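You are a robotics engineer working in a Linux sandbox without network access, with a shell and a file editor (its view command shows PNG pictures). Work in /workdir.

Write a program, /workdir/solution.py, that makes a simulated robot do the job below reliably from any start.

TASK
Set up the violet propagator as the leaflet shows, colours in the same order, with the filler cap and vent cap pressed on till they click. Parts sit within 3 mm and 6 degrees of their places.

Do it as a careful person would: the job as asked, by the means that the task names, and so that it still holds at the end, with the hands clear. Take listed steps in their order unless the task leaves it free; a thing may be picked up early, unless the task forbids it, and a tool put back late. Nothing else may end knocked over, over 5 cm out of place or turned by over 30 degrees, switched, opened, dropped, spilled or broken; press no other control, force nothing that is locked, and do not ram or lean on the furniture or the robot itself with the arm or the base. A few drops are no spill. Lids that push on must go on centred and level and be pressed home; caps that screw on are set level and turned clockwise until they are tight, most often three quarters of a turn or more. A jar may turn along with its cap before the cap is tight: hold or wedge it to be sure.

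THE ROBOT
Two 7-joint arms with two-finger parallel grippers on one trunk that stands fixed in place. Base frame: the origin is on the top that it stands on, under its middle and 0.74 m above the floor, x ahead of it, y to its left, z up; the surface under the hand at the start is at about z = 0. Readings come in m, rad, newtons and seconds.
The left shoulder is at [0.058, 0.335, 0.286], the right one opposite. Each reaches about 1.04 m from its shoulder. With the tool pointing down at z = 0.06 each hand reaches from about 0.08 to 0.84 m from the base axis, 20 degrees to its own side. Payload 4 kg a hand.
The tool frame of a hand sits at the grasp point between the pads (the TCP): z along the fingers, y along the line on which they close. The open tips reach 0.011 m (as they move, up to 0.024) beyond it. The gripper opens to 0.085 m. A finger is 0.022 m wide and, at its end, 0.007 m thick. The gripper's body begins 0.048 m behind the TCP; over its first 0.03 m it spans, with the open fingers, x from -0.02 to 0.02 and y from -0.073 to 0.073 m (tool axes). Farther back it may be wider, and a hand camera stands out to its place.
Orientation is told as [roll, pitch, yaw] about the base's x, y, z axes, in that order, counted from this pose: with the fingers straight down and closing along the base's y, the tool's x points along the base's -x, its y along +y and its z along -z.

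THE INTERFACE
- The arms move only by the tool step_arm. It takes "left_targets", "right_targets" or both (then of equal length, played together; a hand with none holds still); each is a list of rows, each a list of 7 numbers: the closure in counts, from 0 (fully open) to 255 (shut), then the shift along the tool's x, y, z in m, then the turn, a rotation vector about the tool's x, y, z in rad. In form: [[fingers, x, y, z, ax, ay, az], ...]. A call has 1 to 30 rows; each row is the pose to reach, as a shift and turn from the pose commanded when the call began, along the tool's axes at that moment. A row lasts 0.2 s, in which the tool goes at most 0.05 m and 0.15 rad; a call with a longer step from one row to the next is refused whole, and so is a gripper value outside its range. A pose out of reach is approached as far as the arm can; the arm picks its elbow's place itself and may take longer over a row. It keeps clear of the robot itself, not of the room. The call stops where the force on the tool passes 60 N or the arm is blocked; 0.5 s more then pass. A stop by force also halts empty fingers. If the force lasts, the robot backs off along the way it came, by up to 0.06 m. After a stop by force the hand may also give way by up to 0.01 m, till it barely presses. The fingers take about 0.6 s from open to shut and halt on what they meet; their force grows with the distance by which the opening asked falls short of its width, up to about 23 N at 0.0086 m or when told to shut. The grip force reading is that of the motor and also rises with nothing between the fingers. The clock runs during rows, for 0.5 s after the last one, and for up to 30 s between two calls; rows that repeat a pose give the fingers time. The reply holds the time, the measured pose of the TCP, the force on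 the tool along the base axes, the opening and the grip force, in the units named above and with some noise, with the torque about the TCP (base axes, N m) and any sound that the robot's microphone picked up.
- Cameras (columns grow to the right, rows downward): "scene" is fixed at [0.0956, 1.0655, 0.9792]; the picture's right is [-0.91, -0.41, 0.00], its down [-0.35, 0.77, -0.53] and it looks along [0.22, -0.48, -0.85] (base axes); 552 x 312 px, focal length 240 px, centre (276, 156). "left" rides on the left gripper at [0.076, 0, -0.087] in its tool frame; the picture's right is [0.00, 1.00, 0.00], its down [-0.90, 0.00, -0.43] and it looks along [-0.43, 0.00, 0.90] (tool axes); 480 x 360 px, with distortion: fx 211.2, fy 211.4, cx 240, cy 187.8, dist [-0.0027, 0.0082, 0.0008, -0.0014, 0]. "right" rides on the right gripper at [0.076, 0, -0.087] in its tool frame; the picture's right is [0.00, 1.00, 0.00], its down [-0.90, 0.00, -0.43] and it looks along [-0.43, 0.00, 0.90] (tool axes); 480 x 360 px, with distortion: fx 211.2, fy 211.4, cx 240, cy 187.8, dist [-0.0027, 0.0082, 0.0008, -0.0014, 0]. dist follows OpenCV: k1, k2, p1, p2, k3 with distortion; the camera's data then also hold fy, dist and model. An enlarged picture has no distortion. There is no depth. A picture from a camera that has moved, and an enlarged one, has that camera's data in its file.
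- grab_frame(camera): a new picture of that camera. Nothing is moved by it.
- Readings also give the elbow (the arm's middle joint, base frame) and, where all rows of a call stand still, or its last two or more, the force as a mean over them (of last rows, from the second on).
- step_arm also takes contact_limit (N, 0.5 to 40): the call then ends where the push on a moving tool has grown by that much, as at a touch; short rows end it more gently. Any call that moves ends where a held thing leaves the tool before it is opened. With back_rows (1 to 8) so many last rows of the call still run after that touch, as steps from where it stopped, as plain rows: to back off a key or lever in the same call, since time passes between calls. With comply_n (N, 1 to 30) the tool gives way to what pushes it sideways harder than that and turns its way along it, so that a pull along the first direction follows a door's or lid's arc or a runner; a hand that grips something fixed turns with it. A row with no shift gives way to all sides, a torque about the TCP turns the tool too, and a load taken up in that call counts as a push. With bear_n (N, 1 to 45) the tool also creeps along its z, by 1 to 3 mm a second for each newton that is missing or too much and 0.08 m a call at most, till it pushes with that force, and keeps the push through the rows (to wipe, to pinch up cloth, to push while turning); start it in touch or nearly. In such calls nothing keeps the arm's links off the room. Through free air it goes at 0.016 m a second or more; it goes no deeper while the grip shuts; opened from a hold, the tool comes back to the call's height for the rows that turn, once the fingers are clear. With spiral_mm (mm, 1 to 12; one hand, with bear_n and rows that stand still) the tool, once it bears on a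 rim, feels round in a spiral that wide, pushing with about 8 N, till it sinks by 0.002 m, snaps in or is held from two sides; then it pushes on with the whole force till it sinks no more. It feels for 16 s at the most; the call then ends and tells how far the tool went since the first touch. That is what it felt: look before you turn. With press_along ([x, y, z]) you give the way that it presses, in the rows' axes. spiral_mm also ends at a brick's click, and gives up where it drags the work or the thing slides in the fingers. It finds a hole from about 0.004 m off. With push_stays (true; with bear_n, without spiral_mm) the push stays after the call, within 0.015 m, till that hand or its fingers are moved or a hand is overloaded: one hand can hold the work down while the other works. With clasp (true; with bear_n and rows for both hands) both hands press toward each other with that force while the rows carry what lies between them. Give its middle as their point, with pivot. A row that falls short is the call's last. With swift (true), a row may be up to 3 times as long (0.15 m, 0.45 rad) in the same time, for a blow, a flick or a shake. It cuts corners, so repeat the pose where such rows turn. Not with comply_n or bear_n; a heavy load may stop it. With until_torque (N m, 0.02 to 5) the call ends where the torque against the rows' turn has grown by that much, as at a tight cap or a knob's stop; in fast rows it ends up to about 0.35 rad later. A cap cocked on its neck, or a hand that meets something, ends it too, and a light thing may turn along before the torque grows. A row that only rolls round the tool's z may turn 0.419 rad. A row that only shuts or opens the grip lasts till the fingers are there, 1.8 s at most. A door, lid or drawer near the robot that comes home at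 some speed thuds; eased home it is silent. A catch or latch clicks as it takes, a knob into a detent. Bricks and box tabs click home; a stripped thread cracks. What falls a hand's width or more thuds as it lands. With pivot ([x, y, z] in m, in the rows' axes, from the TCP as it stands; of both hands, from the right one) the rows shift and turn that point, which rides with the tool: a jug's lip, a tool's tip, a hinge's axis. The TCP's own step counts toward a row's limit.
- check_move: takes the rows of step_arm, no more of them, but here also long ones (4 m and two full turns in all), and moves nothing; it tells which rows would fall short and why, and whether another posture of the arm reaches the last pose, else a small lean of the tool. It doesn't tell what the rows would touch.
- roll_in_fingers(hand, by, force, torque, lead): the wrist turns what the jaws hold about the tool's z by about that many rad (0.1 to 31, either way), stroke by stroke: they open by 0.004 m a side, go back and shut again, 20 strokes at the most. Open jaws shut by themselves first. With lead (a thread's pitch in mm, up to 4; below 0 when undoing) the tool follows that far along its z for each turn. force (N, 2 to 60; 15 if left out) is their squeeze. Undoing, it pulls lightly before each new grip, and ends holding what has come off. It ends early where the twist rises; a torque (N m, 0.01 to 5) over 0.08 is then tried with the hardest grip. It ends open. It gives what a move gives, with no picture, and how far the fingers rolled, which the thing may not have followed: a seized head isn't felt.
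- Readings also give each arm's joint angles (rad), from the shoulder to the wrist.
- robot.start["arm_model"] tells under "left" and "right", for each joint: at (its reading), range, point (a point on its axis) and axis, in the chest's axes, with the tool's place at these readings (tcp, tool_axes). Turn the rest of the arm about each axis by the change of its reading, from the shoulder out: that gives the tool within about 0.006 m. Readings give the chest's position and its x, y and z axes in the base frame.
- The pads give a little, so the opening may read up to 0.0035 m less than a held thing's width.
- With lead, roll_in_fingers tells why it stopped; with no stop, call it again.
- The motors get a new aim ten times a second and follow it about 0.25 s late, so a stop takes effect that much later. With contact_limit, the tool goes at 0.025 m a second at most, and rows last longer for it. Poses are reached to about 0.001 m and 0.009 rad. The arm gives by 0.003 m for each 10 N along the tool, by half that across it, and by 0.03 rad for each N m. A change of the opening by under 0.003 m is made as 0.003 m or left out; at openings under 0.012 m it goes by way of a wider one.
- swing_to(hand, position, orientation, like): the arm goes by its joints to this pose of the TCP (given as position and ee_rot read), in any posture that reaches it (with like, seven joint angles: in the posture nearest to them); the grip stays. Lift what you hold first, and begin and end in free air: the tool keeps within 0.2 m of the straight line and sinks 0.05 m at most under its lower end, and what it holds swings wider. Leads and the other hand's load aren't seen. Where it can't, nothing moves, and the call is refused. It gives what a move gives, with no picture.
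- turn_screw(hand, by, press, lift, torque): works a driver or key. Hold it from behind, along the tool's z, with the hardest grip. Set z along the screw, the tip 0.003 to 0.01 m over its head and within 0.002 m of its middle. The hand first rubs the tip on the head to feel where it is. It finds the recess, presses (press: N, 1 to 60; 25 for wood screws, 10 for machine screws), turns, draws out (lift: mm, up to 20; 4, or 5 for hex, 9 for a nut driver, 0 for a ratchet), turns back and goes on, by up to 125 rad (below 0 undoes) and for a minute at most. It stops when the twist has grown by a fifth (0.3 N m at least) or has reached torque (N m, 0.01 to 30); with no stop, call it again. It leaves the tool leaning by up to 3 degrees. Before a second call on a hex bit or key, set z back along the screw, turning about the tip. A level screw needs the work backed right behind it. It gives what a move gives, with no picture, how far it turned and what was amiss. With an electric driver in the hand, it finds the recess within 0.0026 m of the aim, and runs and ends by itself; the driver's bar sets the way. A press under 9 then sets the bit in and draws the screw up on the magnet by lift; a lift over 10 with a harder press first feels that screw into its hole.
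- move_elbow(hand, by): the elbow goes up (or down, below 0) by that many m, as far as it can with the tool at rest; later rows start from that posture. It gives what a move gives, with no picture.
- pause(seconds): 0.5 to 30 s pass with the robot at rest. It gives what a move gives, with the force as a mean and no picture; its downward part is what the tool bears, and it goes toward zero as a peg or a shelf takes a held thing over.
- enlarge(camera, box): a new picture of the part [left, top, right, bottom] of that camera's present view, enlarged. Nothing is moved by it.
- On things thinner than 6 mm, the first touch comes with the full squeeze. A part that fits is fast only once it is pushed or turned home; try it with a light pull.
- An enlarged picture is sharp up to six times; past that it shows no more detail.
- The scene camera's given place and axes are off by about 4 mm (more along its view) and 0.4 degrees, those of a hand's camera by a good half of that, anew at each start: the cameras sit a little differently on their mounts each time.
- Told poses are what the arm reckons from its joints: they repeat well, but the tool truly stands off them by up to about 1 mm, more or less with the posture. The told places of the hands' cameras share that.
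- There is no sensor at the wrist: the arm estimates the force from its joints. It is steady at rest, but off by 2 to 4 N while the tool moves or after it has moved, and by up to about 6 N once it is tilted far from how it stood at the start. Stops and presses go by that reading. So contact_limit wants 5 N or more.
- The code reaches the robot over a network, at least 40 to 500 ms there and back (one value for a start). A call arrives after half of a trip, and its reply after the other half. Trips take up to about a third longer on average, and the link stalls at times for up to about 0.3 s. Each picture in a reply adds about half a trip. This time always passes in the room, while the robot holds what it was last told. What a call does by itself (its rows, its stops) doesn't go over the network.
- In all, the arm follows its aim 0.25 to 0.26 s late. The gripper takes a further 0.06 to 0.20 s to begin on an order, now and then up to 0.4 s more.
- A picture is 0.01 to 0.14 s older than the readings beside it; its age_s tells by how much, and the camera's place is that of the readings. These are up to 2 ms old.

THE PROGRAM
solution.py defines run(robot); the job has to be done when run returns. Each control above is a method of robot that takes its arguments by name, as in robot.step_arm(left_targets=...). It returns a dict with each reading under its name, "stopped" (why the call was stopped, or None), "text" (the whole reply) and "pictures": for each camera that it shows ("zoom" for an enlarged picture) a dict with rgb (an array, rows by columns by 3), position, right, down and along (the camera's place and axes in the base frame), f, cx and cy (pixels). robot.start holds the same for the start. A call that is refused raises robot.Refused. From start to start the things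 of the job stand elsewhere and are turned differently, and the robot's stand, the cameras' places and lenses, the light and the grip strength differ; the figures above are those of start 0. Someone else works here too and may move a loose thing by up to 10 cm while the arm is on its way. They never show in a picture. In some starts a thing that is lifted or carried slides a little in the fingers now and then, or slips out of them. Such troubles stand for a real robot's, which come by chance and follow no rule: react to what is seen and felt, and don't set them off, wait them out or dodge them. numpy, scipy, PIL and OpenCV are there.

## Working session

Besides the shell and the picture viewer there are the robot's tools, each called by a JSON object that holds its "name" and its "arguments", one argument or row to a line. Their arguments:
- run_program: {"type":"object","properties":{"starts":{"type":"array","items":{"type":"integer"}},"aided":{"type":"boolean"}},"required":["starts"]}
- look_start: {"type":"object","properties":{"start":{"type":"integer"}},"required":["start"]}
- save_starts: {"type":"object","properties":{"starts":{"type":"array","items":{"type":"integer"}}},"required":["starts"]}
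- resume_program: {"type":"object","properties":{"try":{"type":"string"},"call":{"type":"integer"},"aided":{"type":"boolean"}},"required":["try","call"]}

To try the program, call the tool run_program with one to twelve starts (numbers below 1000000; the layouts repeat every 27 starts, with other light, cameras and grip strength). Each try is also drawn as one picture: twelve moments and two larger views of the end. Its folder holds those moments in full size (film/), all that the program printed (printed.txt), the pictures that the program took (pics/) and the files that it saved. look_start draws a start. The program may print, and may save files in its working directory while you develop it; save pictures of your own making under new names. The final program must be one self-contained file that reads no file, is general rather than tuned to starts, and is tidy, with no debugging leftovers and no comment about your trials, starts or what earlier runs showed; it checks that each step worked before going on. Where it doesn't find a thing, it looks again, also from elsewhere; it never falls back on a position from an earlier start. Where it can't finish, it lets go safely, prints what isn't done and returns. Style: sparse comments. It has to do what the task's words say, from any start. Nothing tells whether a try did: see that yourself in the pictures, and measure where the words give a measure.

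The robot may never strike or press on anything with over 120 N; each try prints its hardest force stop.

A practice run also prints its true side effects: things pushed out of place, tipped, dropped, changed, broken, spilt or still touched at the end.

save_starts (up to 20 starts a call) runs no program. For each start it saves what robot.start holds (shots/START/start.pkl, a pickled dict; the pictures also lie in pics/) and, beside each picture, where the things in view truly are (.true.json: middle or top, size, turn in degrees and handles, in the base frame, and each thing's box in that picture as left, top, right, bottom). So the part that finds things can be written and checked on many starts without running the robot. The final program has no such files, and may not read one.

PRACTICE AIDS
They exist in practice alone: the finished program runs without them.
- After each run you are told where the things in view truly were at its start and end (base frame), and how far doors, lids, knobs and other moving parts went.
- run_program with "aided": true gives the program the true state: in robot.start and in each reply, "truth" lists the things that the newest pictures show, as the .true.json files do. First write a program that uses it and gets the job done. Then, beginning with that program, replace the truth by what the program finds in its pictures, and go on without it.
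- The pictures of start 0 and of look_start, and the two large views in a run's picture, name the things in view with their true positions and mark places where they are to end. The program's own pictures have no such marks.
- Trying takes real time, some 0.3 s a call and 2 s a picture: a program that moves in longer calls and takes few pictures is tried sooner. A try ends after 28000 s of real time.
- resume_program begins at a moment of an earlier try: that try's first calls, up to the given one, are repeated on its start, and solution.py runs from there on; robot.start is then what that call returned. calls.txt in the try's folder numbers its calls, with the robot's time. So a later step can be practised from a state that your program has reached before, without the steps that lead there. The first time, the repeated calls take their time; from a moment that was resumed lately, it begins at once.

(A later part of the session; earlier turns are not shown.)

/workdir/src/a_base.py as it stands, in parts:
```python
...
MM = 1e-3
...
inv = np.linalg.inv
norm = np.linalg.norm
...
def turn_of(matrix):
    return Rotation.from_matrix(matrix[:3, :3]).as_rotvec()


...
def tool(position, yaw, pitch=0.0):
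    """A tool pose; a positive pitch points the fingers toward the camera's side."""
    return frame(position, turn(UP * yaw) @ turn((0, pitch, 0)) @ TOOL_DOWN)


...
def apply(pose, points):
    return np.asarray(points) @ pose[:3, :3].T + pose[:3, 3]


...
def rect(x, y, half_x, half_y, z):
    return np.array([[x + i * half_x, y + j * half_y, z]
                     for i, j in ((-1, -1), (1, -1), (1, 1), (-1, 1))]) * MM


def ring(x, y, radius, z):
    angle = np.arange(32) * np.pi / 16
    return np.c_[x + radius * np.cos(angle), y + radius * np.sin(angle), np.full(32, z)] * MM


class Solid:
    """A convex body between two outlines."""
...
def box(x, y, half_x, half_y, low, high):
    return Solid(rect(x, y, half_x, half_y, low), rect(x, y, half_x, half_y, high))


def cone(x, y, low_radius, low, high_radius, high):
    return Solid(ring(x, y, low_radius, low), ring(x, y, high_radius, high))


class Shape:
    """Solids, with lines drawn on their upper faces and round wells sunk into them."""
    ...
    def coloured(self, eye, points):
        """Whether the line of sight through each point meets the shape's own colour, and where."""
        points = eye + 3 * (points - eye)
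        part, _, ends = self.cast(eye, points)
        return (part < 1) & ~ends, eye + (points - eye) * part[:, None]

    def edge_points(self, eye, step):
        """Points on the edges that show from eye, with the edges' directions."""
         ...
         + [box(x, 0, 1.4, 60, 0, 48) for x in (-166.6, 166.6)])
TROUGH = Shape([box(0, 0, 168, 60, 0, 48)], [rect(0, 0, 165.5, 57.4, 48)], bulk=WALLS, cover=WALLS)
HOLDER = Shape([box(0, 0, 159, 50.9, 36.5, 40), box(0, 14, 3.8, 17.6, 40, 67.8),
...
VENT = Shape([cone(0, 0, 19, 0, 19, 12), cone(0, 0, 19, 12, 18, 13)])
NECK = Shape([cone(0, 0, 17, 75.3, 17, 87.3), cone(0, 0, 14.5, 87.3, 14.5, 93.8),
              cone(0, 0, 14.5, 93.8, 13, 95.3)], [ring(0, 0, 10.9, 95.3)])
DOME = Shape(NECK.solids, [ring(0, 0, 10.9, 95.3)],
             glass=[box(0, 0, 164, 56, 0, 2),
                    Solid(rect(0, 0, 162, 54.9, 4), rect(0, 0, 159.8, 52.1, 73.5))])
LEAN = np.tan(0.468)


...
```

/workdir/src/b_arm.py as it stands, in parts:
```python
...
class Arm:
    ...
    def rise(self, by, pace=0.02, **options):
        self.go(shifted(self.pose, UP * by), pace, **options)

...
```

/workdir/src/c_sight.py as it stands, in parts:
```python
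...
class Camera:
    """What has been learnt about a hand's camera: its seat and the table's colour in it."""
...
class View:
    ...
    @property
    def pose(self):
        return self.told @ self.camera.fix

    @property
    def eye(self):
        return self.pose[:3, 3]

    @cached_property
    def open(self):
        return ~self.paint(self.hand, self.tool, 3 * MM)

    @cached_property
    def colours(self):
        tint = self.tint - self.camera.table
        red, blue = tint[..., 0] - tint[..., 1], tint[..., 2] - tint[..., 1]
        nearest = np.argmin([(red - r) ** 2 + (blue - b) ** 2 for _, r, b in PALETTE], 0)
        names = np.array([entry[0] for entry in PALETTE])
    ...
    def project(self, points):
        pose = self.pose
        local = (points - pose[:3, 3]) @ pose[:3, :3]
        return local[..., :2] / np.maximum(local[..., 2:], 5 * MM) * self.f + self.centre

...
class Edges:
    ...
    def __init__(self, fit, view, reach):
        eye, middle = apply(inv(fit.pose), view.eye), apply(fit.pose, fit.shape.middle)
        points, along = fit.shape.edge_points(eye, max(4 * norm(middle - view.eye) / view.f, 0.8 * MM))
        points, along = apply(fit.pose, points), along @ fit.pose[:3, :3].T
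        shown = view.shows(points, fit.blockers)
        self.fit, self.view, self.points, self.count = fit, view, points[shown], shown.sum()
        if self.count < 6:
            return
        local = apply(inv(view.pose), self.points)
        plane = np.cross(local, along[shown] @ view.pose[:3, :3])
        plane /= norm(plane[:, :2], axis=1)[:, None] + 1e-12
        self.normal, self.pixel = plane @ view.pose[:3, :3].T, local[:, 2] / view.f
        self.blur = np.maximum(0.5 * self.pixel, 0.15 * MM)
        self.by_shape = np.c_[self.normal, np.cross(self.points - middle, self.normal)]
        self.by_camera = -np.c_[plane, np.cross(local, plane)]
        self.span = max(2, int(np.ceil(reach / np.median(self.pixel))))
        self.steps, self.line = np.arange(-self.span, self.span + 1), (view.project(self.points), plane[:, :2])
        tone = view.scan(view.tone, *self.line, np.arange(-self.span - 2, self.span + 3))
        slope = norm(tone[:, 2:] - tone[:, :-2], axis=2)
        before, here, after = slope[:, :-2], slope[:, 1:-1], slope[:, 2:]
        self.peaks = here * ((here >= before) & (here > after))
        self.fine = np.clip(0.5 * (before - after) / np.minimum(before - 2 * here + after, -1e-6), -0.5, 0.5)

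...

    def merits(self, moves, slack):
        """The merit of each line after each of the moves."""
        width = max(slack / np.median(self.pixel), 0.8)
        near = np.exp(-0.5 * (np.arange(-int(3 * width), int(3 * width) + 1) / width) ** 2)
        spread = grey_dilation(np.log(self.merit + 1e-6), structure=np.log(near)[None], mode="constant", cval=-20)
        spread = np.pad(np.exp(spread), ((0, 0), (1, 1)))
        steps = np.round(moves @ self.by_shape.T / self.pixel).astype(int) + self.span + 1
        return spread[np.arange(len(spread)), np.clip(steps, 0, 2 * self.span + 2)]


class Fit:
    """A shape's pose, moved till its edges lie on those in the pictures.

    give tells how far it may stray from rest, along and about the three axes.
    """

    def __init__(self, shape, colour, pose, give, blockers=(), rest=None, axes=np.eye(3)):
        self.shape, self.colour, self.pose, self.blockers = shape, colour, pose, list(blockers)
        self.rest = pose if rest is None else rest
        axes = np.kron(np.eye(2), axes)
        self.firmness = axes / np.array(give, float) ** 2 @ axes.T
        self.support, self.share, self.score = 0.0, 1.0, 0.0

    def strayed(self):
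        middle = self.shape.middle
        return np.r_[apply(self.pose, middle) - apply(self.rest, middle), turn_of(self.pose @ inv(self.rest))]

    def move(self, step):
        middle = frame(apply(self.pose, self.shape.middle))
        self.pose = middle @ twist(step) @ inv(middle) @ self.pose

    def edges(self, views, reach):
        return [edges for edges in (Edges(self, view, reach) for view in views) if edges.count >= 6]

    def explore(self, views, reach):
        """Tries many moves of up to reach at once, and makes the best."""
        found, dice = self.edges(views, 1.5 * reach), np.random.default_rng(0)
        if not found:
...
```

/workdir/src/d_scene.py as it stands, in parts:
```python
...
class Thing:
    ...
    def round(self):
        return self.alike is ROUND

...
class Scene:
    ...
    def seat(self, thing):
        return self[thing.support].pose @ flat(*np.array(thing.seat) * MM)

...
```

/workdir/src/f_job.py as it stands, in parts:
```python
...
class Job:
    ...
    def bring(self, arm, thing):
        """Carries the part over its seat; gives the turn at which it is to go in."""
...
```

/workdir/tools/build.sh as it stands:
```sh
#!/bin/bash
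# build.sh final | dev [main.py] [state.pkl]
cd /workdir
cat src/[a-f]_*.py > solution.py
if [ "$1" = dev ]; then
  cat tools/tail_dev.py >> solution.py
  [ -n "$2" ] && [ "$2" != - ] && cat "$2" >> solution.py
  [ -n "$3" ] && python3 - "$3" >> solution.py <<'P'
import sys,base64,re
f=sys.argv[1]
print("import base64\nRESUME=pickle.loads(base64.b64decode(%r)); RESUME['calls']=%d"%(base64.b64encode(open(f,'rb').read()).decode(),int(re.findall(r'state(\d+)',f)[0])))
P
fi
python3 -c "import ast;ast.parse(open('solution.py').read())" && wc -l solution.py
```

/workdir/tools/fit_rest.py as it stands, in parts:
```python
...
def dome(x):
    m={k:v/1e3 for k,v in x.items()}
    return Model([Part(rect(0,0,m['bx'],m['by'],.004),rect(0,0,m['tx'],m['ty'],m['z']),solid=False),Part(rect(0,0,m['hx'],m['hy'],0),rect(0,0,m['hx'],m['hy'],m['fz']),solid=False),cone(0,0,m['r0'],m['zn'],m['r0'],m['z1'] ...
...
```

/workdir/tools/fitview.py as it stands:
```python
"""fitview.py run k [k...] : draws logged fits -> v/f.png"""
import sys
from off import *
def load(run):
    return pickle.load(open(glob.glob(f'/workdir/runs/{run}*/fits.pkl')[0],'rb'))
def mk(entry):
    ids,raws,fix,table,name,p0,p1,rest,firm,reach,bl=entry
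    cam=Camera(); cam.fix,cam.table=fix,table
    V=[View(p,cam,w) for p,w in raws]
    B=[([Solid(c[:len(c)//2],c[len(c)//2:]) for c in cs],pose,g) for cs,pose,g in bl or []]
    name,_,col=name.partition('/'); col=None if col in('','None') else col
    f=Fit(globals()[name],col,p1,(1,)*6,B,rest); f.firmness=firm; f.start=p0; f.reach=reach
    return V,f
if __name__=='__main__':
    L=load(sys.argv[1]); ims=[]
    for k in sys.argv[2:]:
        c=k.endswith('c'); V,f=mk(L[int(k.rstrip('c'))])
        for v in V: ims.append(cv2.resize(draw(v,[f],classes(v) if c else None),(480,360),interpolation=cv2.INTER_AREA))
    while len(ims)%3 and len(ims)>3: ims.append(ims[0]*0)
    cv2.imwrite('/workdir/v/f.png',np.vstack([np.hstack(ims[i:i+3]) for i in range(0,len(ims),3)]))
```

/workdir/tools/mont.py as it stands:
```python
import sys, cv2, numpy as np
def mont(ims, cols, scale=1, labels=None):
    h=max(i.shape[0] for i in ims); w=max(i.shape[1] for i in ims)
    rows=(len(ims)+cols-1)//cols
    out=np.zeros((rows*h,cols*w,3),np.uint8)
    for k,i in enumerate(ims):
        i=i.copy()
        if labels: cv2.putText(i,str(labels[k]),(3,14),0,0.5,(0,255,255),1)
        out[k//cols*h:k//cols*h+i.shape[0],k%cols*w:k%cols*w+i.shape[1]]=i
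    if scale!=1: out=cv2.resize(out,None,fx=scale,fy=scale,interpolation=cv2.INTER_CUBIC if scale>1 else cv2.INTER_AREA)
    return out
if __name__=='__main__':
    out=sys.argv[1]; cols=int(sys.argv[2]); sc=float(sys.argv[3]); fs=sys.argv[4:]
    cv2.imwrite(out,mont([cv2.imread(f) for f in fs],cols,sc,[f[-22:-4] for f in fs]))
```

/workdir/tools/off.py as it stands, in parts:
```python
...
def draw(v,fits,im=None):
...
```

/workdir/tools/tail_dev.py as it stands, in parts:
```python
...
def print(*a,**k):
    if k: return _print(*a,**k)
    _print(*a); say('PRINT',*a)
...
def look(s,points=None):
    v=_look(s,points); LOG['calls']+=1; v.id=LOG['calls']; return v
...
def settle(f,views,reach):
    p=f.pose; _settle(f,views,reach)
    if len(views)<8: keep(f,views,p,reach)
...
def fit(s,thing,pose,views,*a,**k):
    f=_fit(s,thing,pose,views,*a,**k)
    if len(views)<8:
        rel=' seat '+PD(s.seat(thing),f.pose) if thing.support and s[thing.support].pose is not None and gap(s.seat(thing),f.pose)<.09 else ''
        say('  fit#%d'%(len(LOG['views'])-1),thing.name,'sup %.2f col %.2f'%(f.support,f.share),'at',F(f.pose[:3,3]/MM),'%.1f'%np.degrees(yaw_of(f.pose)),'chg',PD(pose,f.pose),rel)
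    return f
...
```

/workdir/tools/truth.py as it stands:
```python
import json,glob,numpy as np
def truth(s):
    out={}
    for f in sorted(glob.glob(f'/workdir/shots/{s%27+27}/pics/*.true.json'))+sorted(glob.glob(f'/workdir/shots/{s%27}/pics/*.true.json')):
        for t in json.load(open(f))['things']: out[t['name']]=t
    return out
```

```bash
cd /workdir; cat > /tmp/m.py <<'E'
def MAIN(job):
    arm=job.arms[0]; sc=job.scene; d=sc['dome']; tr=sc['trough']
    turned=job.bring(arm,d)
    def shots(tag):
        P=arm.pose@arm.grip; V=[arm.look()]
        for sx in (-1,1):
            V.append(arm.look(np.vstack([apply(P,rect(sx*160,0,10,58,0)),apply(sc.seat(d)@turned,rect(sx*160,0,10,60,8))])))
        for sx in (-1,1):
            for sy in (-1,1):
                V.append(arm.look(apply(P,rect(sx*155,sy*50,14,14,0))))
        V.append(arm.look(apply(P,NECK.corners)))
        OUT[tag]=([v.raw for v in V],P,tr.pose.copy(),arm.grip.copy(),arm.camera.fix,arm.camera.table)
    OUT={}
    shots('clear')
    arm.rise(-0.03); shots('mid')
    pickle.dump(OUT,open('dome.pkl','wb'))
E
tools/build.sh dev /tmp/m.py runs/017_start4/state297.pkl
```

```text
1570 solution.py
```

{"name": "resume_program", "arguments": {
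  "try": "017_start4",
  "call": 297
}}

```text
start 4: the program ran to its end; ended at 469 s after 22 calls; force stops 0; side effects: vp dome is still touched; picture: runs/018_start4/film.png
truly, at the start (base frame, m): water trough middle [0.307, 0.647, 0.024], turned -90.0 degrees; pot holder middle [0.222, 0.92, 0.034], turned 3.0 degrees; pink pot middle [0.154, 0.376, 0.037], turned 88.0 degrees; pink plant label middle [0.332, 0.296, 0.03], turned -81.0 degrees; blue pot middle [0.468, 0.323, 0.037], turned -23.0 degrees; blue plant label middle [0.32, 0.375, 0.03], turned -81.0 degrees; yellow pot middle [0.146, 0.653, 0.037], turned -4.0 degrees; yellow plant label middle [0.338, 0.256, 0.03], turned -81.0 degrees; purple pot middle [0.202, 0.289, 0.037], turned -63.0 degrees; purple plant label middle [0.325, 0.335, 0.03], turned -81.0 degrees; clear dome middle [0.17, 1.086, 0.048], turned 167.0 degrees; filler cap middle [0.192, 0.819, 0.008], turned 47.0 degrees; vent cap middle [0.01, 0.656, 0.007], turned 63.0 degrees; propagator leaflet middle [0.486, 0.614, 0.133], turned -89.0 degrees; hanger hook middle [0.295, 0.115, 0.071], turned -90.0 degrees; hook block middle [0.295, 0.115, 0.01], turned -90.0 degrees
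truly, at the end (base frame, m): water trough middle [0.307, 0.647, 0.024], turned -90.0 degrees; pot holder middle [0.306, 0.647, 0.038], turned -90.0 degrees; pink pot middle [0.319, 0.765, 0.048], turned -108.0 degrees; pink plant label middle [0.267, 0.765, 0.066], turned -90.0 degrees; blue pot middle [0.32, 0.695, 0.048], turned 66.0 degrees; blue plant label middle [0.269, 0.694, 0.066], turned -90.0 degrees; yellow pot middle [0.32, 0.6, 0.048], turned -31.0 degrees; yellow plant label middle [0.27, 0.599, 0.066], turned -90.0 degrees; purple pot middle [0.32, 0.529, 0.048], turned -120.0 degrees; purple plant label middle [0.271, 0.529, 0.066], turned -89.0 degrees; clear dome middle [0.307, 0.648, 0.129], turned 90.0 degrees; filler cap middle [0.272, 0.647, 0.052], turned 33.0 degrees; vent cap middle [0.01, 0.656, 0.007], turned 63.0 degrees; propagator leaflet middle [0.486, 0.614, 0.133], turned -89.0 degrees; label stand middle [0.327, 0.315, 0.011], turned -81.0 degrees; nectar dish middle [0.25, -0.27, 0.048], turned -90.0 degrees
```

```bash
cd /workdir/tools; cat > t.py <<'E'
from off import *
O=pickle.load(open('../runs/018_start4/dome.pkl','rb'))
R=O['clear'][0]
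ims=[np.clip(np.asarray(R[k][0]['rgb'],np.float32)[...,::-1]*1.1,0,255).astype(np.uint8) for k in (1,2,7,3,4,5)]
print([round(R[k][0]['f']) for k in range(8)])
cv2.imwrite('../v/f.png',mont(ims,3))
E
python3 t.py
```

```text
[211, 573, 566, 1260, 1259, 1264, 1262, 947]
```

View /workdir/v/f.png

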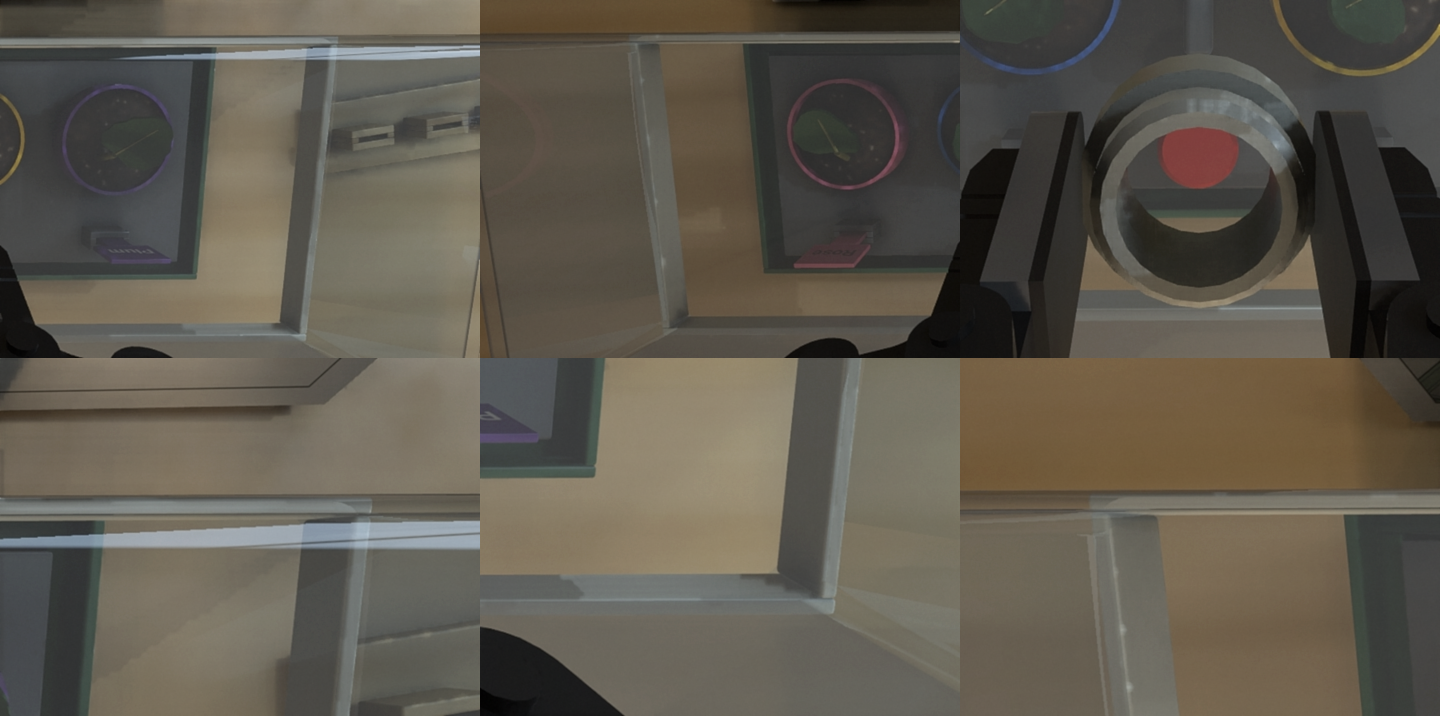

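```bash
cd /workdir/tools; cat > t.py <<'E'
from off import *
from state import load_job
np.set_printoptions(precision=1,suppress=True,linewidth=200)
O=pickle.load(open('../runs/018_start4/dome.pkl','rb'))
for tag in O:
    R,P,T,grip,fix,table=O[tag]
    cam=Camera(); cam.fix,cam.table=fix,table
    V=[View(p,cam,w) for p,w in R]
    P=V[0].tool@grip
    print(tag,'P',P[:3,3]/MM,np.degrees(turn_of(P)),'eye',apply(inv(P),V[0].eye)/MM)
    f=Fit(NECK,None,P,(3*MM,3*MM,3*MM,.001,.001,.001)); f.settle([V[7]],2*MM); print('neck',(inv(P)@f.pose)[:3,3]/MM,f.support)
    def prof(v,p0,d,along,lo,hi):
        s=np.arange(lo,hi,.05); out=0
        for a in np.linspace(-4,4,9):
            px=v.project(apply(P,(np.array(p0)+s[:,None]*d+a*np.array(along))*MM)).astype(np.float32)
            out=out+cv2.remap(v.tone,px[None],None,cv2.INTER_LINEAR)[0]/9
        g=norm(out[4:]-out[:-4],axis=1); g=np.convolve(g,np.ones(5)/5,'same')
        return [(round(s[k+2],1),round(float(g[k])*10,1)) for k in range(3,len(g)-3) if g[k]==g[max(0,k-6):k+7].max() and g[k]>.03]
    for k,(sx,sy) in zip(range(3,7),((-1,-1),(-1,1),(1,-1),(1,1))):
        print(sx,sy,'x:',*['%.1f(%.0f)'%e for e in prof(V[k],(0,sy*42,0),np.array([sx,0,0]),(0,1,0),155,180)])
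        print(sx,sy,'y:',*['%.1f(%.0f)'%e for e in prof(V[k],(sx*145,0,0),np.array([0,sy,0]),(1,0,0),45,68)])
E
python3 t.py
```

```text
clear P [306.9 648.4 109.6] [-0.  -0.  90.8] eye [  1.5 -44.1 216.4]
neck [ 0.1 -0.6  2.1] 0.9038461538461539
-1 -1 x: 165.7(12) 173.9(4) 174.8(5) 177.1(5) 178.2(2)
-1 -1 y: 48.0(12) 50.9(15) 52.6(4) 53.2(8) 53.8(12) 55.9(11) 56.8(10) 58.7(0) 63.5(0) 67.1(1)
-1 1 x: 166.1(15) 174.7(8) 177.6(5)
-1 1 y: 45.2(0) 56.7(4) 58.1(0) 58.8(0) 59.4(0) 61.3(3) 61.9(6) 64.6(1) 65.5(0)
1 -1 x: 160.9(2) 168.7(5) 169.4(4) 172.3(2) 173.2(5)
1 -1 y: 49.7(0) 53.6(9) 54.3(11) 54.8(8) 56.8(9) 57.7(8) 59.7(0)
1 1 x: 162.0(2) 163.6(0) 165.3(0) 169.8(4) 170.5(3) 171.2(2) 172.9(7)
1 1 y: 54.2(6) 58.8(2) 59.7(2) 62.1(1)
mid P [306.2 648.1  78.9] [-0.1  0.  90.8] eye [  1.5 -44.1 216.4]
neck [ 0.2 -0.7  2.4] 0.8865814696485623
-1 -1 x: 165.7(13) 174.0(4) 174.8(6) 177.2(6) 178.3(2)
-1 -1 y: 48.0(20) 49.6(0) 51.0(23) 52.7(14) 53.9(15) 55.9(12) 56.5(10) 57.1(15) 58.7(0) 59.7(0) 64.1(1) 67.1(0)
-1 1 x: 166.0(16) 174.7(8) 177.6(5)
-1 1 y: 45.4(4) 46.0(2) 47.8(9) 50.7(0) 52.3(0) 54.2(0) 55.3(0) 56.7(5) 57.9(0) 58.9(0) 59.5(0) 61.3(4) 62.0(5) 64.7(2)
1 -1 x: 161.3(3) 167.6(0) 169.2(5) 169.8(4) 172.8(2) 173.6(5)
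1 -1 y: 53.8(16) 54.5(10) 55.0(9) 56.9(7) 57.9(10) 59.0(12) 60.9(1) 61.5(0) 62.0(0) 62.6(0)
1 1 x: 162.3(3) 164.2(1) 168.2(0) 170.2(5) 170.9(2) 171.5(2) 173.3(7)
1 1 y: 46.0(6) 54.1(8) 58.8(4) 59.6(1) 62.0(2)
```

```bash
cd /workdir/tools; cat > t.py <<'E'
from off import *
np.set_printoptions(precision=2,suppress=True,linewidth=200)
print({k:v['size'] for k,v in truth(4).items() if k in('clear dome','vent cap','water trough')})
O=pickle.load(open('../runs/018_start4/dome.pkl','rb'))
R,P,T,grip,fix,table=O['clear']
cam=Camera(); cam.fix,cam.table=fix,table
V=[View(p,cam,w) for p,w in R]
P=V[0].tool@grip
def model(ax,ay,h,bx,by):
    return Shape(NECK.solids,[ring(0,0,10.9,95.3),rect(0,0,ax,ay,0),rect(0,0,ax,ay,h),rect(0,0,bx,by,h)],glass=[Solid(rect(0,0,ax,ay,h),rect(0,0,159.8,52.1,73.5))])
f=Fit(model(162,54,10.6,164.6,56.6),None,P,(3*MM,3*MM,3*MM,.03,.03,.03)); f.settle(V[:3]+V[7:],4*MM); print((inv(P)@f.pose)[:3,3]/MM,np.degrees(turn_of(inv(P)@f.pose)),f.support)
f.settle(V[1:],1.5*MM); print((inv(P)@f.pose)[:3,3]/MM,np.degrees(turn_of(inv(P)@f.pose)),f.support,f.pose[:3,3]/MM,np.degrees(turn_of(f.pose)))
P=f.pose
def prof(v,p0,d,along,lo,hi):
    s=np.arange(lo,hi,.05); out=0
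    for a in np.linspace(-4,4,9):
        px=v.project(apply(P,(np.array(p0)+s[:,None]*d+a*np.array(along))*MM)).astype(np.float32)
        out=out+cv2.remap(v.tone,px[None],None,cv2.INTER_LINEAR)[0]/9
    g=norm(out[4:]-out[:-4],axis=1); g=np.convolve(g,np.ones(5)/5,'same')
    return [(round(s[k+2],1),round(float(g[k])*10,1)) for k in range(3,len(g)-3) if g[k]==g[max(0,k-6):k+7].max() and g[k]>.1]
for z in (0,10.6):
  for k,(sx,sy) in zip(range(3,7),((-1,-1),(-1,1),(1,-1),(1,1))):
    print(z,sx,sy,'x:',*['%.1f(%.0f)'%e for e in prof(V[k],(0,sy*42,z),np.array([sx,0,0]),(0,1,0),158,168)],'  y:',*['%.1f(%.0f)'%e for e in prof(V[k],(sx*145,0,z),np.array([0,sy,0]),(1,0,0),51,60)])
cv2.imwrite('../v/f.png',mont([draw(V[k],[f]) for k in (1,2,7,3,4,5)],3))
E
python3 t.py
```

```text
{'water trough': [0.336, 0.12, 0.048], 'clear dome': [0.328, 0.112, 0.095], 'vent cap': [0.038, 0.038, 0.013]}
[-0.92  0.69  1.99] [ 0.78  0.66 -0.41] 0.6979445933869526
[-0.84  0.25  2.2 ] [ 0.6   0.62 -0.23] 0.8055407565263719 [306.66 647.58 111.75] [-0.06  0.94 90.55]
0 -1 -1 x: 162.0(12)   y: 51.8(14) 53.3(4) 53.9(8) 54.4(12) 56.5(11) 57.5(10)
0 -1 1 x: 162.0(15)   y: 53.9(5) 58.4(3) 59.0(6)
0 1 -1 x: 161.9(3)   y: 53.3(10) 53.9(12) 54.4(8) 56.4(9) 57.4(7)
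0 1 1 x: 162.0(2)   y: 53.9(6) 58.6(3) 59.4(2)
10.6 -1 -1 x: 161.6(4) 162.4(6) 164.6(6) 165.6(2)   y: 51.6(15) 52.7(3) 53.3(8) 53.8(12) 55.8(11) 56.7(9)
10.6 -1 1 x: 162.0(8) 164.6(6)   y: 53.5(2) 54.1(4) 56.6(2)
10.6 1 -1 x: 161.4(5) 162.0(4) 164.8(3) 165.7(6)   y: 52.7(9) 53.3(11) 53.8(8) 55.7(9) 56.6(8)
10.6 1 1 x: 161.6(4) 162.2(2) 162.8(2) 164.4(5)   y: 53.7(3) 54.4(1) 56.7(1)
```

View /workdir/v/f.png

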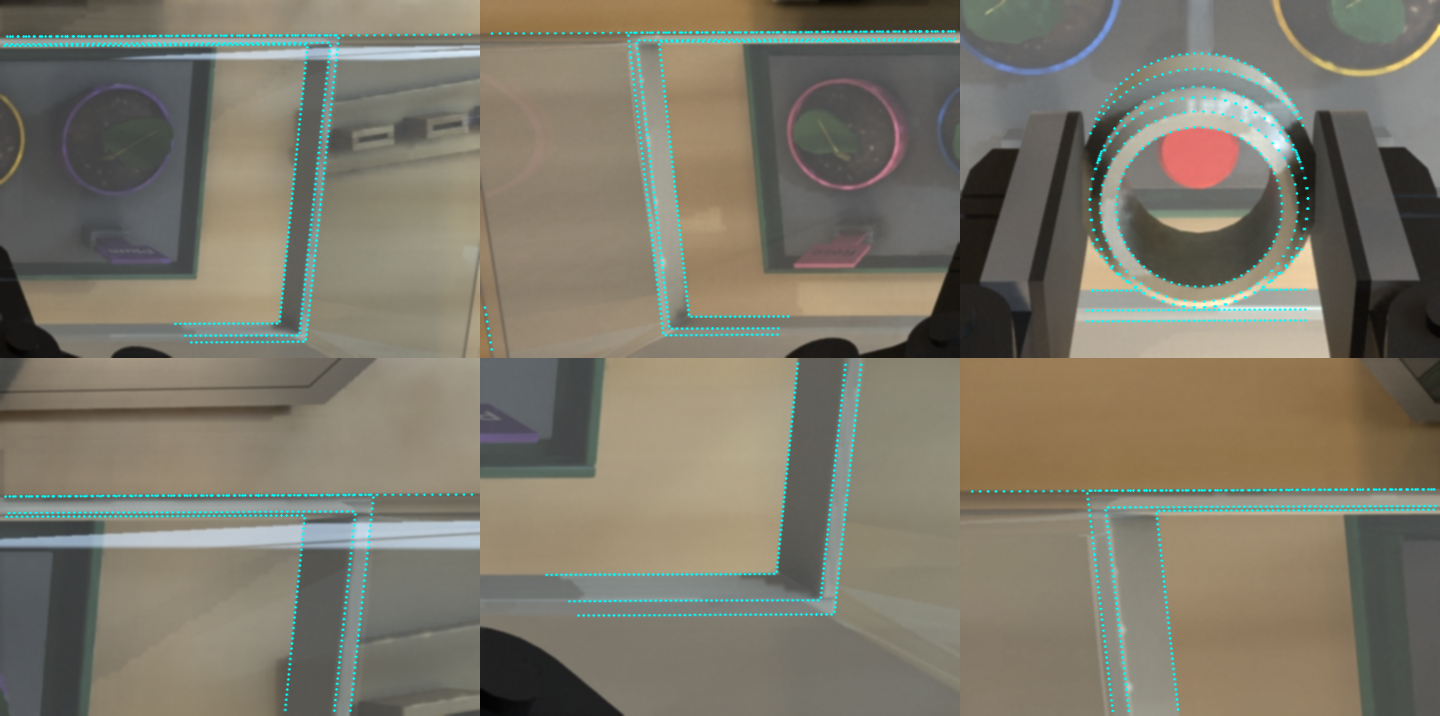

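```bash
cd /workdir; cp -r src /tmp/src_017; python3 - <<'E'
import re
p='src/a_base.py'; s=open(p).read()
a=s.index('NECK = Shape'); b=s.index('LEAN =')
s=s[:a]+'''NECK = Shape([cone(0, 0, 17, 75.3, 17, 87.3), cone(0, 0, 14.5, 87.3, 14.5, 93.8),
              cone(0, 0, 14.5, 93.8, 13, 95.3)], wells=[(0, 0, 10.9, 75.3, 95.3)])
DOME = Shape(NECK.solids, [rect(0, 0, 161.5, 53.5, z) for z in (0, 10.5)], NECK.wells / MM,
             glass=[box(0, 0, 164, 56, 0, 10.5),
                    Solid(rect(0, 0, 161.5, 53.5, 10.5), rect(0, 0, 159.8, 52.1, 73.5))],
             cover=NECK.solids + walls(164, 56, 2.5, 10.5))
'''+s[b:]
a=s.index('WALLS = '); b=s.index('TROUGH = ')
s=s[:a]+'WALLS = walls(168, 60, 2.8, 48)\n'+s[b:]
s=s.replace('''def cone(x, y''','''def walls(half_x, half_y, thick, high):
    return [wall for side in (-1, 1) for wall in (box(0, side * (half_y - thick / 2), half_x, thick / 2, 0, high),
                                                  box(side * (half_x - thick / 2), 0, thick / 2, half_y, 0, high))]


def cone(x, y''')
open(p,'w').write(s)

p='src/c_sight.py'; s=open(p).read()
a=s.index('    @cached_property\n    def merit(self)'); b=s.index('class Fit:')
s=s[:a]+'''    def merits(self, moves, slack):
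        """How clear an edge each point lies on after each of the moves."""
        width = max(slack / np.median(self.pixel), 0.8)
        near = -0.5 * (np.arange(-int(3 * width), int(3 * width) + 1) / width) ** 2
        merit = grey_dilation(0.7 * np.log(np.clip(self.peaks - 0.2, 1e-9, 2)), structure=near[None],
                              mode="constant", cval=-20)
        steps = np.round(moves @ self.by_shape.T / self.pixel).astype(int) + self.span + 1
        merits = np.pad(np.exp(merit), ((0, 0), (1, 1)))[np.arange(self.count), np.clip(steps, 0, 2 * self.span + 2)]
        if self.fit.colour and self.inward.any():
            change = self.colour_change(moves, width)
            merits[:, self.inward != 0] = merits[:, self.inward != 0] * (1 + 0.8 * change) + COVER * change
        return merits

    @cached_property
    def inward(self):
        """For each point, the side on which the shape's colour lies; 0 where both sides are alike."""
        back = inv(self.fit.pose)
        first, second = (self.fit.shape.coloured(apply(back, self.view.eye), apply(back, self.points + way * self.normal))[0]
                         for way in (-0.5 * MM, 0.5 * MM))
        return second.astype(int) - first

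    def colour_change(self, moves, width):
        """How much more of the shape's colour lies inside its outline than outside."""
        view, outline = self.view, self.inward != 0
        own = cv2.GaussianBlur(view.colours[self.fit.colour].astype(np.float32), (0, 0), 0.7 * width)
        points, (_, across) = self.points[outline], self.line
        pixels = view.project(points + moves[:, None, :3] + np.cross(moves[:, None, 3:], points - self.middle))
        inward = (across * self.inward[:, None])[outline] * max(np.clip(view.f / 200, 2, 4), width)
        inside, outside = (cv2.remap(own, (pixels + side).astype(np.float32), None, cv2.INTER_LINEAR)
                           for side in (inward, -inward))
        return inside - outside


COVER = 1.5


'''+s[b:]
s=s.replace('''        eye, middle = apply(inv(fit.pose), view.eye), apply(fit.pose, fit.shape.middle)
        points, along = fit.shape.edge_points(eye, max(4 * norm(middle - view.eye) / view.f, 0.8 * MM))''','''        eye, self.middle = apply(inv(fit.pose), view.eye), apply(fit.pose, fit.shape.middle)
        points, along = fit.shape.edge_points(eye, max(4 * norm(self.middle - view.eye) / view.f, 0.8 * MM))''')
s=s.replace("np.cross(self.points - middle, self.normal)","np.cross(self.points - self.middle, self.normal)")
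open(p,'w').write(s)
E
cd tools; python3 t_refit.py 017_start6 66 67 69 71 73 104 105 106 108; sed -i 's/^COVER = .*/COVER = 0/' ../src/c_sight.py;  python3 t_refit.py 017_start6 66 67 69 71 73 104 105 106 108;  sed -i 's/^COVER = .*/COVER = 1.5/' ../src/c_sight.py; python3 t_refit.py 017_start6 66 67 69 71 73 104 105 106 108 >/dev/null
```

```text
66 yellow label sup [0.86,0.86,0.86,0.89] scatter [0.7,0.7,0.7,0.] vs old 8.3 [376.,-177.,8.] 64.3
67 yellow label sup [0.64,0.9,0.8,0.63] scatter [0.2,0.,0.7,0.2] vs old 0.1 [371.9,-182.9,43.6] 65.2
69 yellow label sup [0.11,0.11,0.11,0.26] scatter [2.6,2.6,2.6,0.] vs old 2.6 [424.,244.2,80.1] 93.9
71 yellow label sup [0.71,0.72,0.85,0.76] scatter [1.3,1.3,0.,1.3] vs old 1.2 [425.,243.2,62.4] 93.8
73 yellow label sup [0.62,0.62,0.25,0.25] scatter [0.,4.5,4.2,4.6] vs old 1.6 [425.2,242.2,57.8] 93.8
104 purple label sup [0.9,0.9,0.81,0.74] scatter [4.1,0.,9.1,9.1] vs old 11.7 [405.9,-102.5,8.] 63.7
105 purple label sup [0.55,0.55,0.78,0.57] scatter [2.4,2.4,0.,2.5] vs old 2.3 [407.6,-104.1,8.] 70.8
106 purple label sup [0.57,0.57,0.53,0.57] scatter [0.,0.2,0.3,0.2] vs old 2.5 [407.4,-104.,8.] -108.9
108 purple label sup [0.65,0.64,0.63,0.66] scatter [0.,0.,1.2,0.] vs old 0.2 [405.9,-102.3,8.1] 70.0
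time 0.14
66 yellow label sup [0.86,0.84,0.89,0.9] scatter [5.,5.,0.,0.] vs old 8.3 [373.8,-181.3,8.1] 64.6
67 yellow label sup [0.94,0.64,0.66,0.71] scatter [0.,0.4,0.4,0.4] vs old 0.3 [371.9,-182.7,43.4] 65.9
69 yellow label sup [0.11,0.11,0.11,0.26] scatter [2.6,2.6,2.6,0.] vs old 2.6 [424.,244.2,80.1] 93.9
71 yellow label sup [0.74,0.74,0.85,0.72] scatter [1.3,1.3,0.,1.3] vs old 1.3 [425.,243.2,62.4] 93.8
73 yellow label sup [0.73,0.72,0.45,0.73] scatter [0.,0.,1.8,0.] vs old 0.0 [425.2,240.8,57.1] 93.6
104 purple label sup [0.9,0.81,0.81,0.76] scatter [0.,10.5,6.8,9.5] vs old 9.5 [405.9,-102.5,8.] 63.7
105 purple label sup [0.59,0.53,0.78,0.55] scatter [2.3,2.3,0.,2.5] vs old 2.3 [407.4,-103.9,8.] 70.8
106 purple label sup [0.55,0.55,0.59,0.59] scatter [0.3,0.3,0.,0.2] vs old 2.3 [407.4,-104.,8.] -108.8
108 purple label sup [0.65,0.65,0.62,0.65] scatter [0.1,0.,2.2,0.] vs old 0.2 [406.1,-102.5,8.1] 69.9
time 0.13
```

View /workdir/v/f.png

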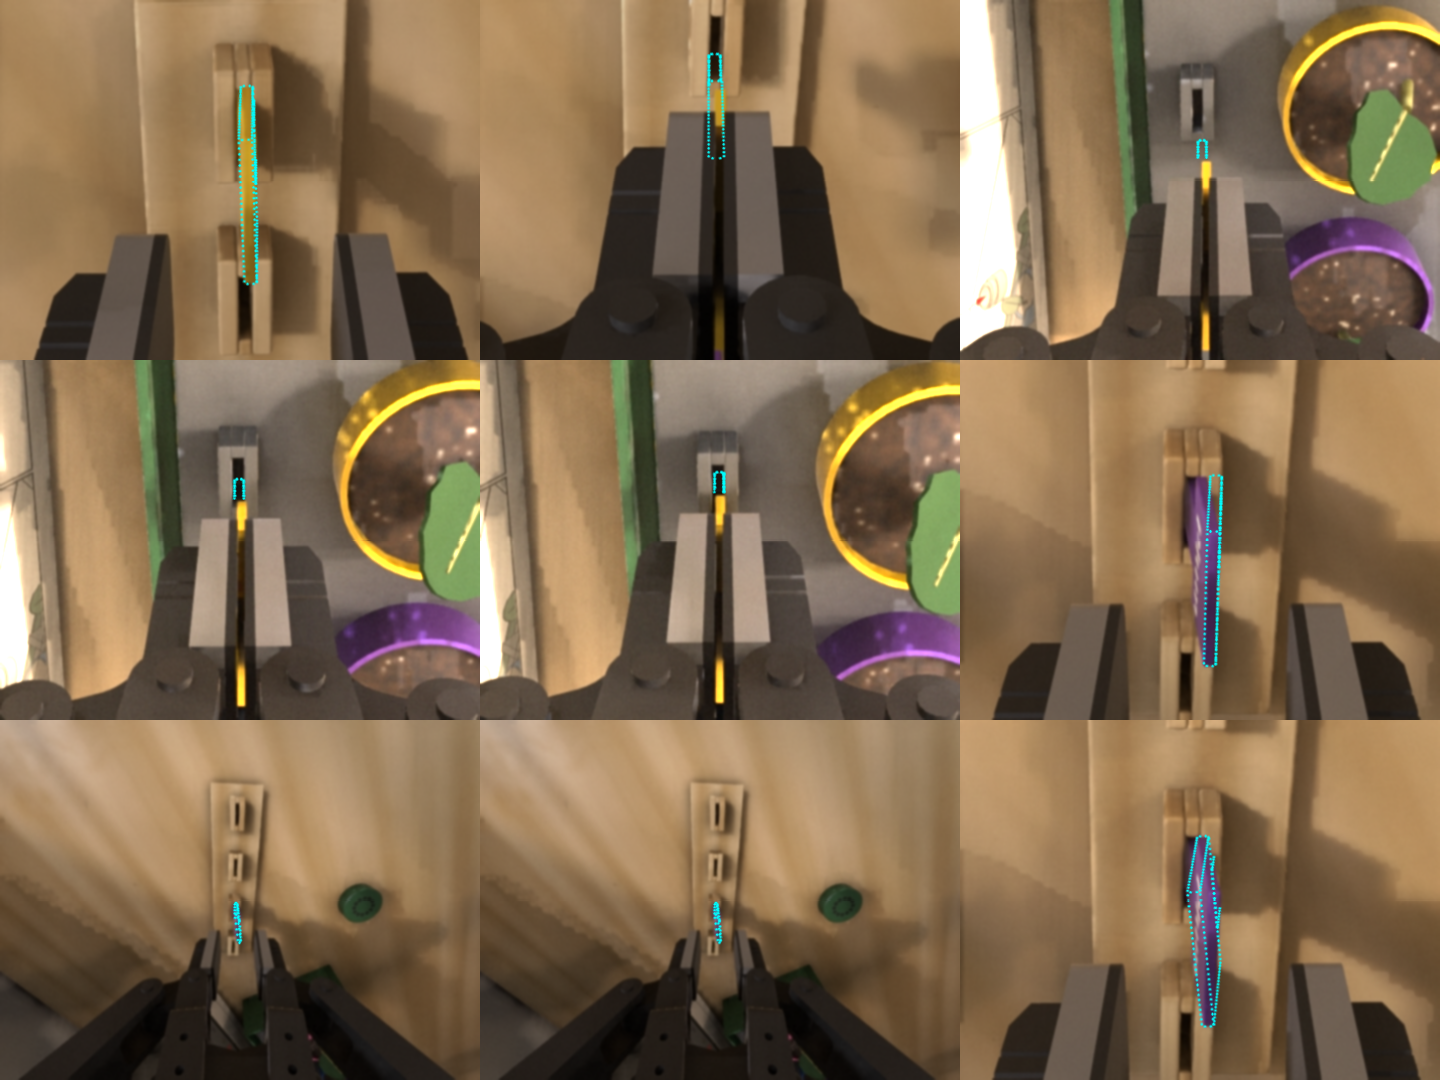

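```bash
cd /workdir; for r in 016_start1 016_start2 017_start3 017_start4 017_start5 017_start6; do echo == $r; grep -B1 "STATE after set_in" runs/$r/log.txt | grep fit# | sed -E 's/.*fit#[0-9]+ //; s/ at .* seat / /; s/sup |col //g' | paste - - - ; done; grep -n -B6 -A3 "60 N\|stopped" runs/017_start3/log.txt | sed -E 's/ +/ /g' | cut -c1-260 | head -24
```

```text
== 016_start1
holder 0.84 1.00 [0.4,-1.2,0.7][0.2,-0.1,-0.1]		
== 016_start2
holder 0.84 1.00 [-0.1,-0.3,0.7][0.3,-0.1,-0.2]	pink pot 0.96 0.88 [-0.1,0.1,0.7][0.1,-0.3,133.8]	blue pot 0.97 0.99 [0.3,-0.1,0.9][-0.4,-0.2,164.6]
yellow pot 0.91 0.84 [2.,1.8,0.6][-0.1,0.5,30.2]	purple pot 0.87 0.90 [-0.4,-0.4,0.5][0.6,0.2,13.8]	pink label 0.81 0.96 [-3.,0.,5.5][-0.1,-0.2,-0.4]
blue label 0.88 0.90 [2.1,-0.1,-0.8][2.8,-1.2,0.4]	yellow label 0.93 0.85 [-3.,-0.2,4.][0.1,0.1,-0.7]	purple label 0.97 0.97 [-1.7,-0.3,2.3][0.3,0.9,-0.3]
== 017_start3
holder 0.85 1.00 [-0.1,0.3,0.3][-0.,0.,0.1]	pink pot 0.95 0.67 [-0.5,-0.2,1.3][-0.1,0.2,75.]	blue pot 0.76 0.83 [1.2,-0.1,0.4][-0.,0.3,-44.4]
yellow pot 0.82 0.76 [-0.3,0.4,0.7][0.1,0.3,15.]	purple pot 0.87 0.95 [0.9,1.5,0.4][0.1,0.2,60.1]	pink label 1.00 0.96 [0.,-0.9,-0.5][-0.5,0.2,-0.3]
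blue label 0.98 1.00 [1.8,0.2,0.8][0.4,-1.4,0.4]	yellow label 1.00 0.83 [-0.7,-0.2,0.1][-0.3,0.1,-0.3]	purple label 0.95 0.78 [2.3,0.9,0.1][-2.1,-2.,-0.6]
filler cap 0.95 0.90 [-0.2,-0.2,0.7][0.3,-0.,0.1]	dome 0.72 1.00 [0.1,-1.5,1.][-1.8,-0.1,0.2]	
== 017_start4
holder 0.83 1.00 [-0.7,-0.9,0.4][0.1,0.,-0.3]	pink pot 0.80 0.95 [-0.6,-2.8,-0.][-0.1,-0.1,14.7]	blue pot 0.83 0.80 [-0.3,0.5,1.][-0.3,-0.4,-44.7]
yellow pot 0.92 0.78 [0.1,-0.9,1.1][-0.5,-0.1,59.9]	purple pot 0.85 0.95 [1.6,1.,0.7][-0.4,-0.2,-164.4]	pink label 1.00 1.00 [-0.1,0.9,0.5][-0.3,0.9,-180.]
blue label 0.99 1.00 [0.,-0.2,1.4][-0.3,0.7,179.7]	yellow label 1.00 0.92 [-0.6,0.9,-0.1][0.2,-0.7,180.]	purple label 1.00 0.96 [-0.3,0.1,0.2][-0.,-0.8,-179.6]
filler cap 0.97 0.97 [0.1,-0.2,0.6][0.3,0.4,-179.9]	dome 0.68 1.00 [-1.2,1.,0.3][1.6,0.3,-179.9]	vent cap 0.79 0.88 [0.7,-0.3,-0.2][0.2,-0.2,30.]
== 017_start5
holder 0.87 1.00 [-0.4,0.4,0.4][0.,0.1,0.1]	pink pot 0.93 0.93 [0.1,0.,1.2][-0.6,-0.2,-105.]	blue pot 0.91 0.88 [-0.5,-0.1,0.1][-0.2,-0.1,-60.1]
yellow pot 0.90 0.87 [-0.6,-0.4,0.5][-0.1,-0.1,-105.1]	purple pot 0.80 0.91 [1.3,0.9,0.][0.3,0.,120.1]	pink label 1.00 1.00 [-0.3,0.5,0.1][-0.1,0.2,-179.4]
blue label 1.00 1.00 [-0.2,0.9,-0.7][-0.2,0.6,-179.7]	yellow label 1.00 0.92 [-0.8,0.7,-0.1][-0.2,-0.9,179.8]	purple label 0.94 0.95 [1.1,0.3,-1.6][-1.1,-1.4,179.9]
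filler cap 0.95 0.93 [0.3,0.1,1.3][-0.4,0.3,-150.3]	dome 0.70 1.00 [0.2,0.4,-0.][-0.,3.1,-179.4]	
== 017_start6
holder 0.81 1.00 [-0.2,0.1,1.][0.2,0.,0.1]	pink pot 0.82 0.89 [-1.1,0.4,0.4][-0.1,-0.1,44.]	blue pot 0.92 0.96 [-0.1,0.4,1.][0.2,-0.2,-29.5]
yellow pot 0.79 0.76 [-0.4,0.4,0.8][0.2,-0.4,-90.3]	purple pot 0.89 0.88 [-0.6,-0.5,1.2][-0.,-0.3,59.7]	pink label 1.00 0.99 [0.9,0.3,0.6][0.3,-0.5,-0.1]
blue label 0.98 0.97 [-0.1,-0.3,0.9][0.2,-0.8,-0.4]	yellow label 0.47 0.27 [-0.3,0.1,1.1][0.1,0.6,-0.2]	purple label 0.97 0.96 [-0.7,-0.5,1.9][-0.3,-0.3,180.]
filler cap 0.96 0.96 [-0.2,0.1,1.][0.,-0.1,89.9]	dome 0.76 1.00 [-1.1,-2.2,1.3][-1.5,0.7,0.1]	
288- 415 506.1 fit#187 vent cap sup 0.99 col 0.88 at [456.5,525.9,140.2] 120.4 chg [0.1,0.1,-0.3][2.5,-2.7,0.1] seat [-0.4,1.7,12.3][2.9,-2.,30.3]
289- 415 506.1 fit#188 dome sup 0.84 col 1.00 at [458.3,526.4,41.] 90.0 chg [0.1,-0.2,0.1][0.,-0.,-0.] seat [0.1,-0.2,0.1][0.,-0.,-0.]
290- 417 507.1 fit#189 vent cap sup 0.97 col 0.89 at [456.5,526.1,140.5] 120.2 chg [0.,0.,-0.1][1.3,-1.3,0.1] seat [-0.2,1.9,12.5][2.,-0.9,30.2]
291- 417 507.1 fit#190 dome sup 0.75 col 1.00 at [458.2,526.4,41.3] 90.0 chg [-0.,0.1,0.3][-0.,0.1,-0.] seat [-0.,0.1,0.3][-0.,0.1,-0.]
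292- 418 508.7 l step_arm {'contact_limit': 6} moved [0.8,1.8,-2.6] z 149.7 F [-0.1,2.9,2.6] w 21.2 TOUCH4
293- 418 508.7 LEFT 9.6 of 12.2 vent cap
294: 419 509.8 l step_arm {} moved [0.6,-0.1,2.3] z 152.0 F [1.9,1.,0.1] w 0.0 stopped in row 1 (left hand): the held thing left the tool; the commanded pose is now the measured one
295: 419 509.8 PRINT the left arm was stopped: stopped in row 1 (left hand): the held thing left the tool; the commanded pose is now the measured one
296: 421 515.0 l swing_to {} moved [-27.7,29.4,-175.8] z 136.8 F [0.3,3.,5.8] w 0.0 stopped (left hand): the force on the tool passed its limit at 89 N (the readings are from after the stop); the commanded pose is now the measured one
297- 421 515.0 Traceback (most recent call last):
298- File "solution.py", line 1433, in install
299- return self.set_in(next((arm for arm in self.arms if arm.held), None) or self.take(thing), thing)
--
307- self.go(shifted(self.pose, UP * by), pace, **options)
308- ~~~~~~~^^^^^^^^^^^^^^^^^^^^^^^^^^^^^^^^^^^^^^^^^^^^^^
309- File "solution.py", line 371, in go
310- self.step(inv(self.pose) @ pose, pace, **options)
311- ~~~~~~~~~^^^^^^^^^^^^^^^^^^^^^^^^^^^^^^^^^^^^^^^^
312- File "solution.py", line 368, in step
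313: raise Trouble(f"the {self.name} arm was stopped: {self.stopped}")
314:<run_path>.Trouble: the left arm was stopped: stopped in row 1 (left hand): the held thing left the tool; the commanded pose is now the measured one
315-
316-During handling of the above exception, another exception occurred:
317-
```

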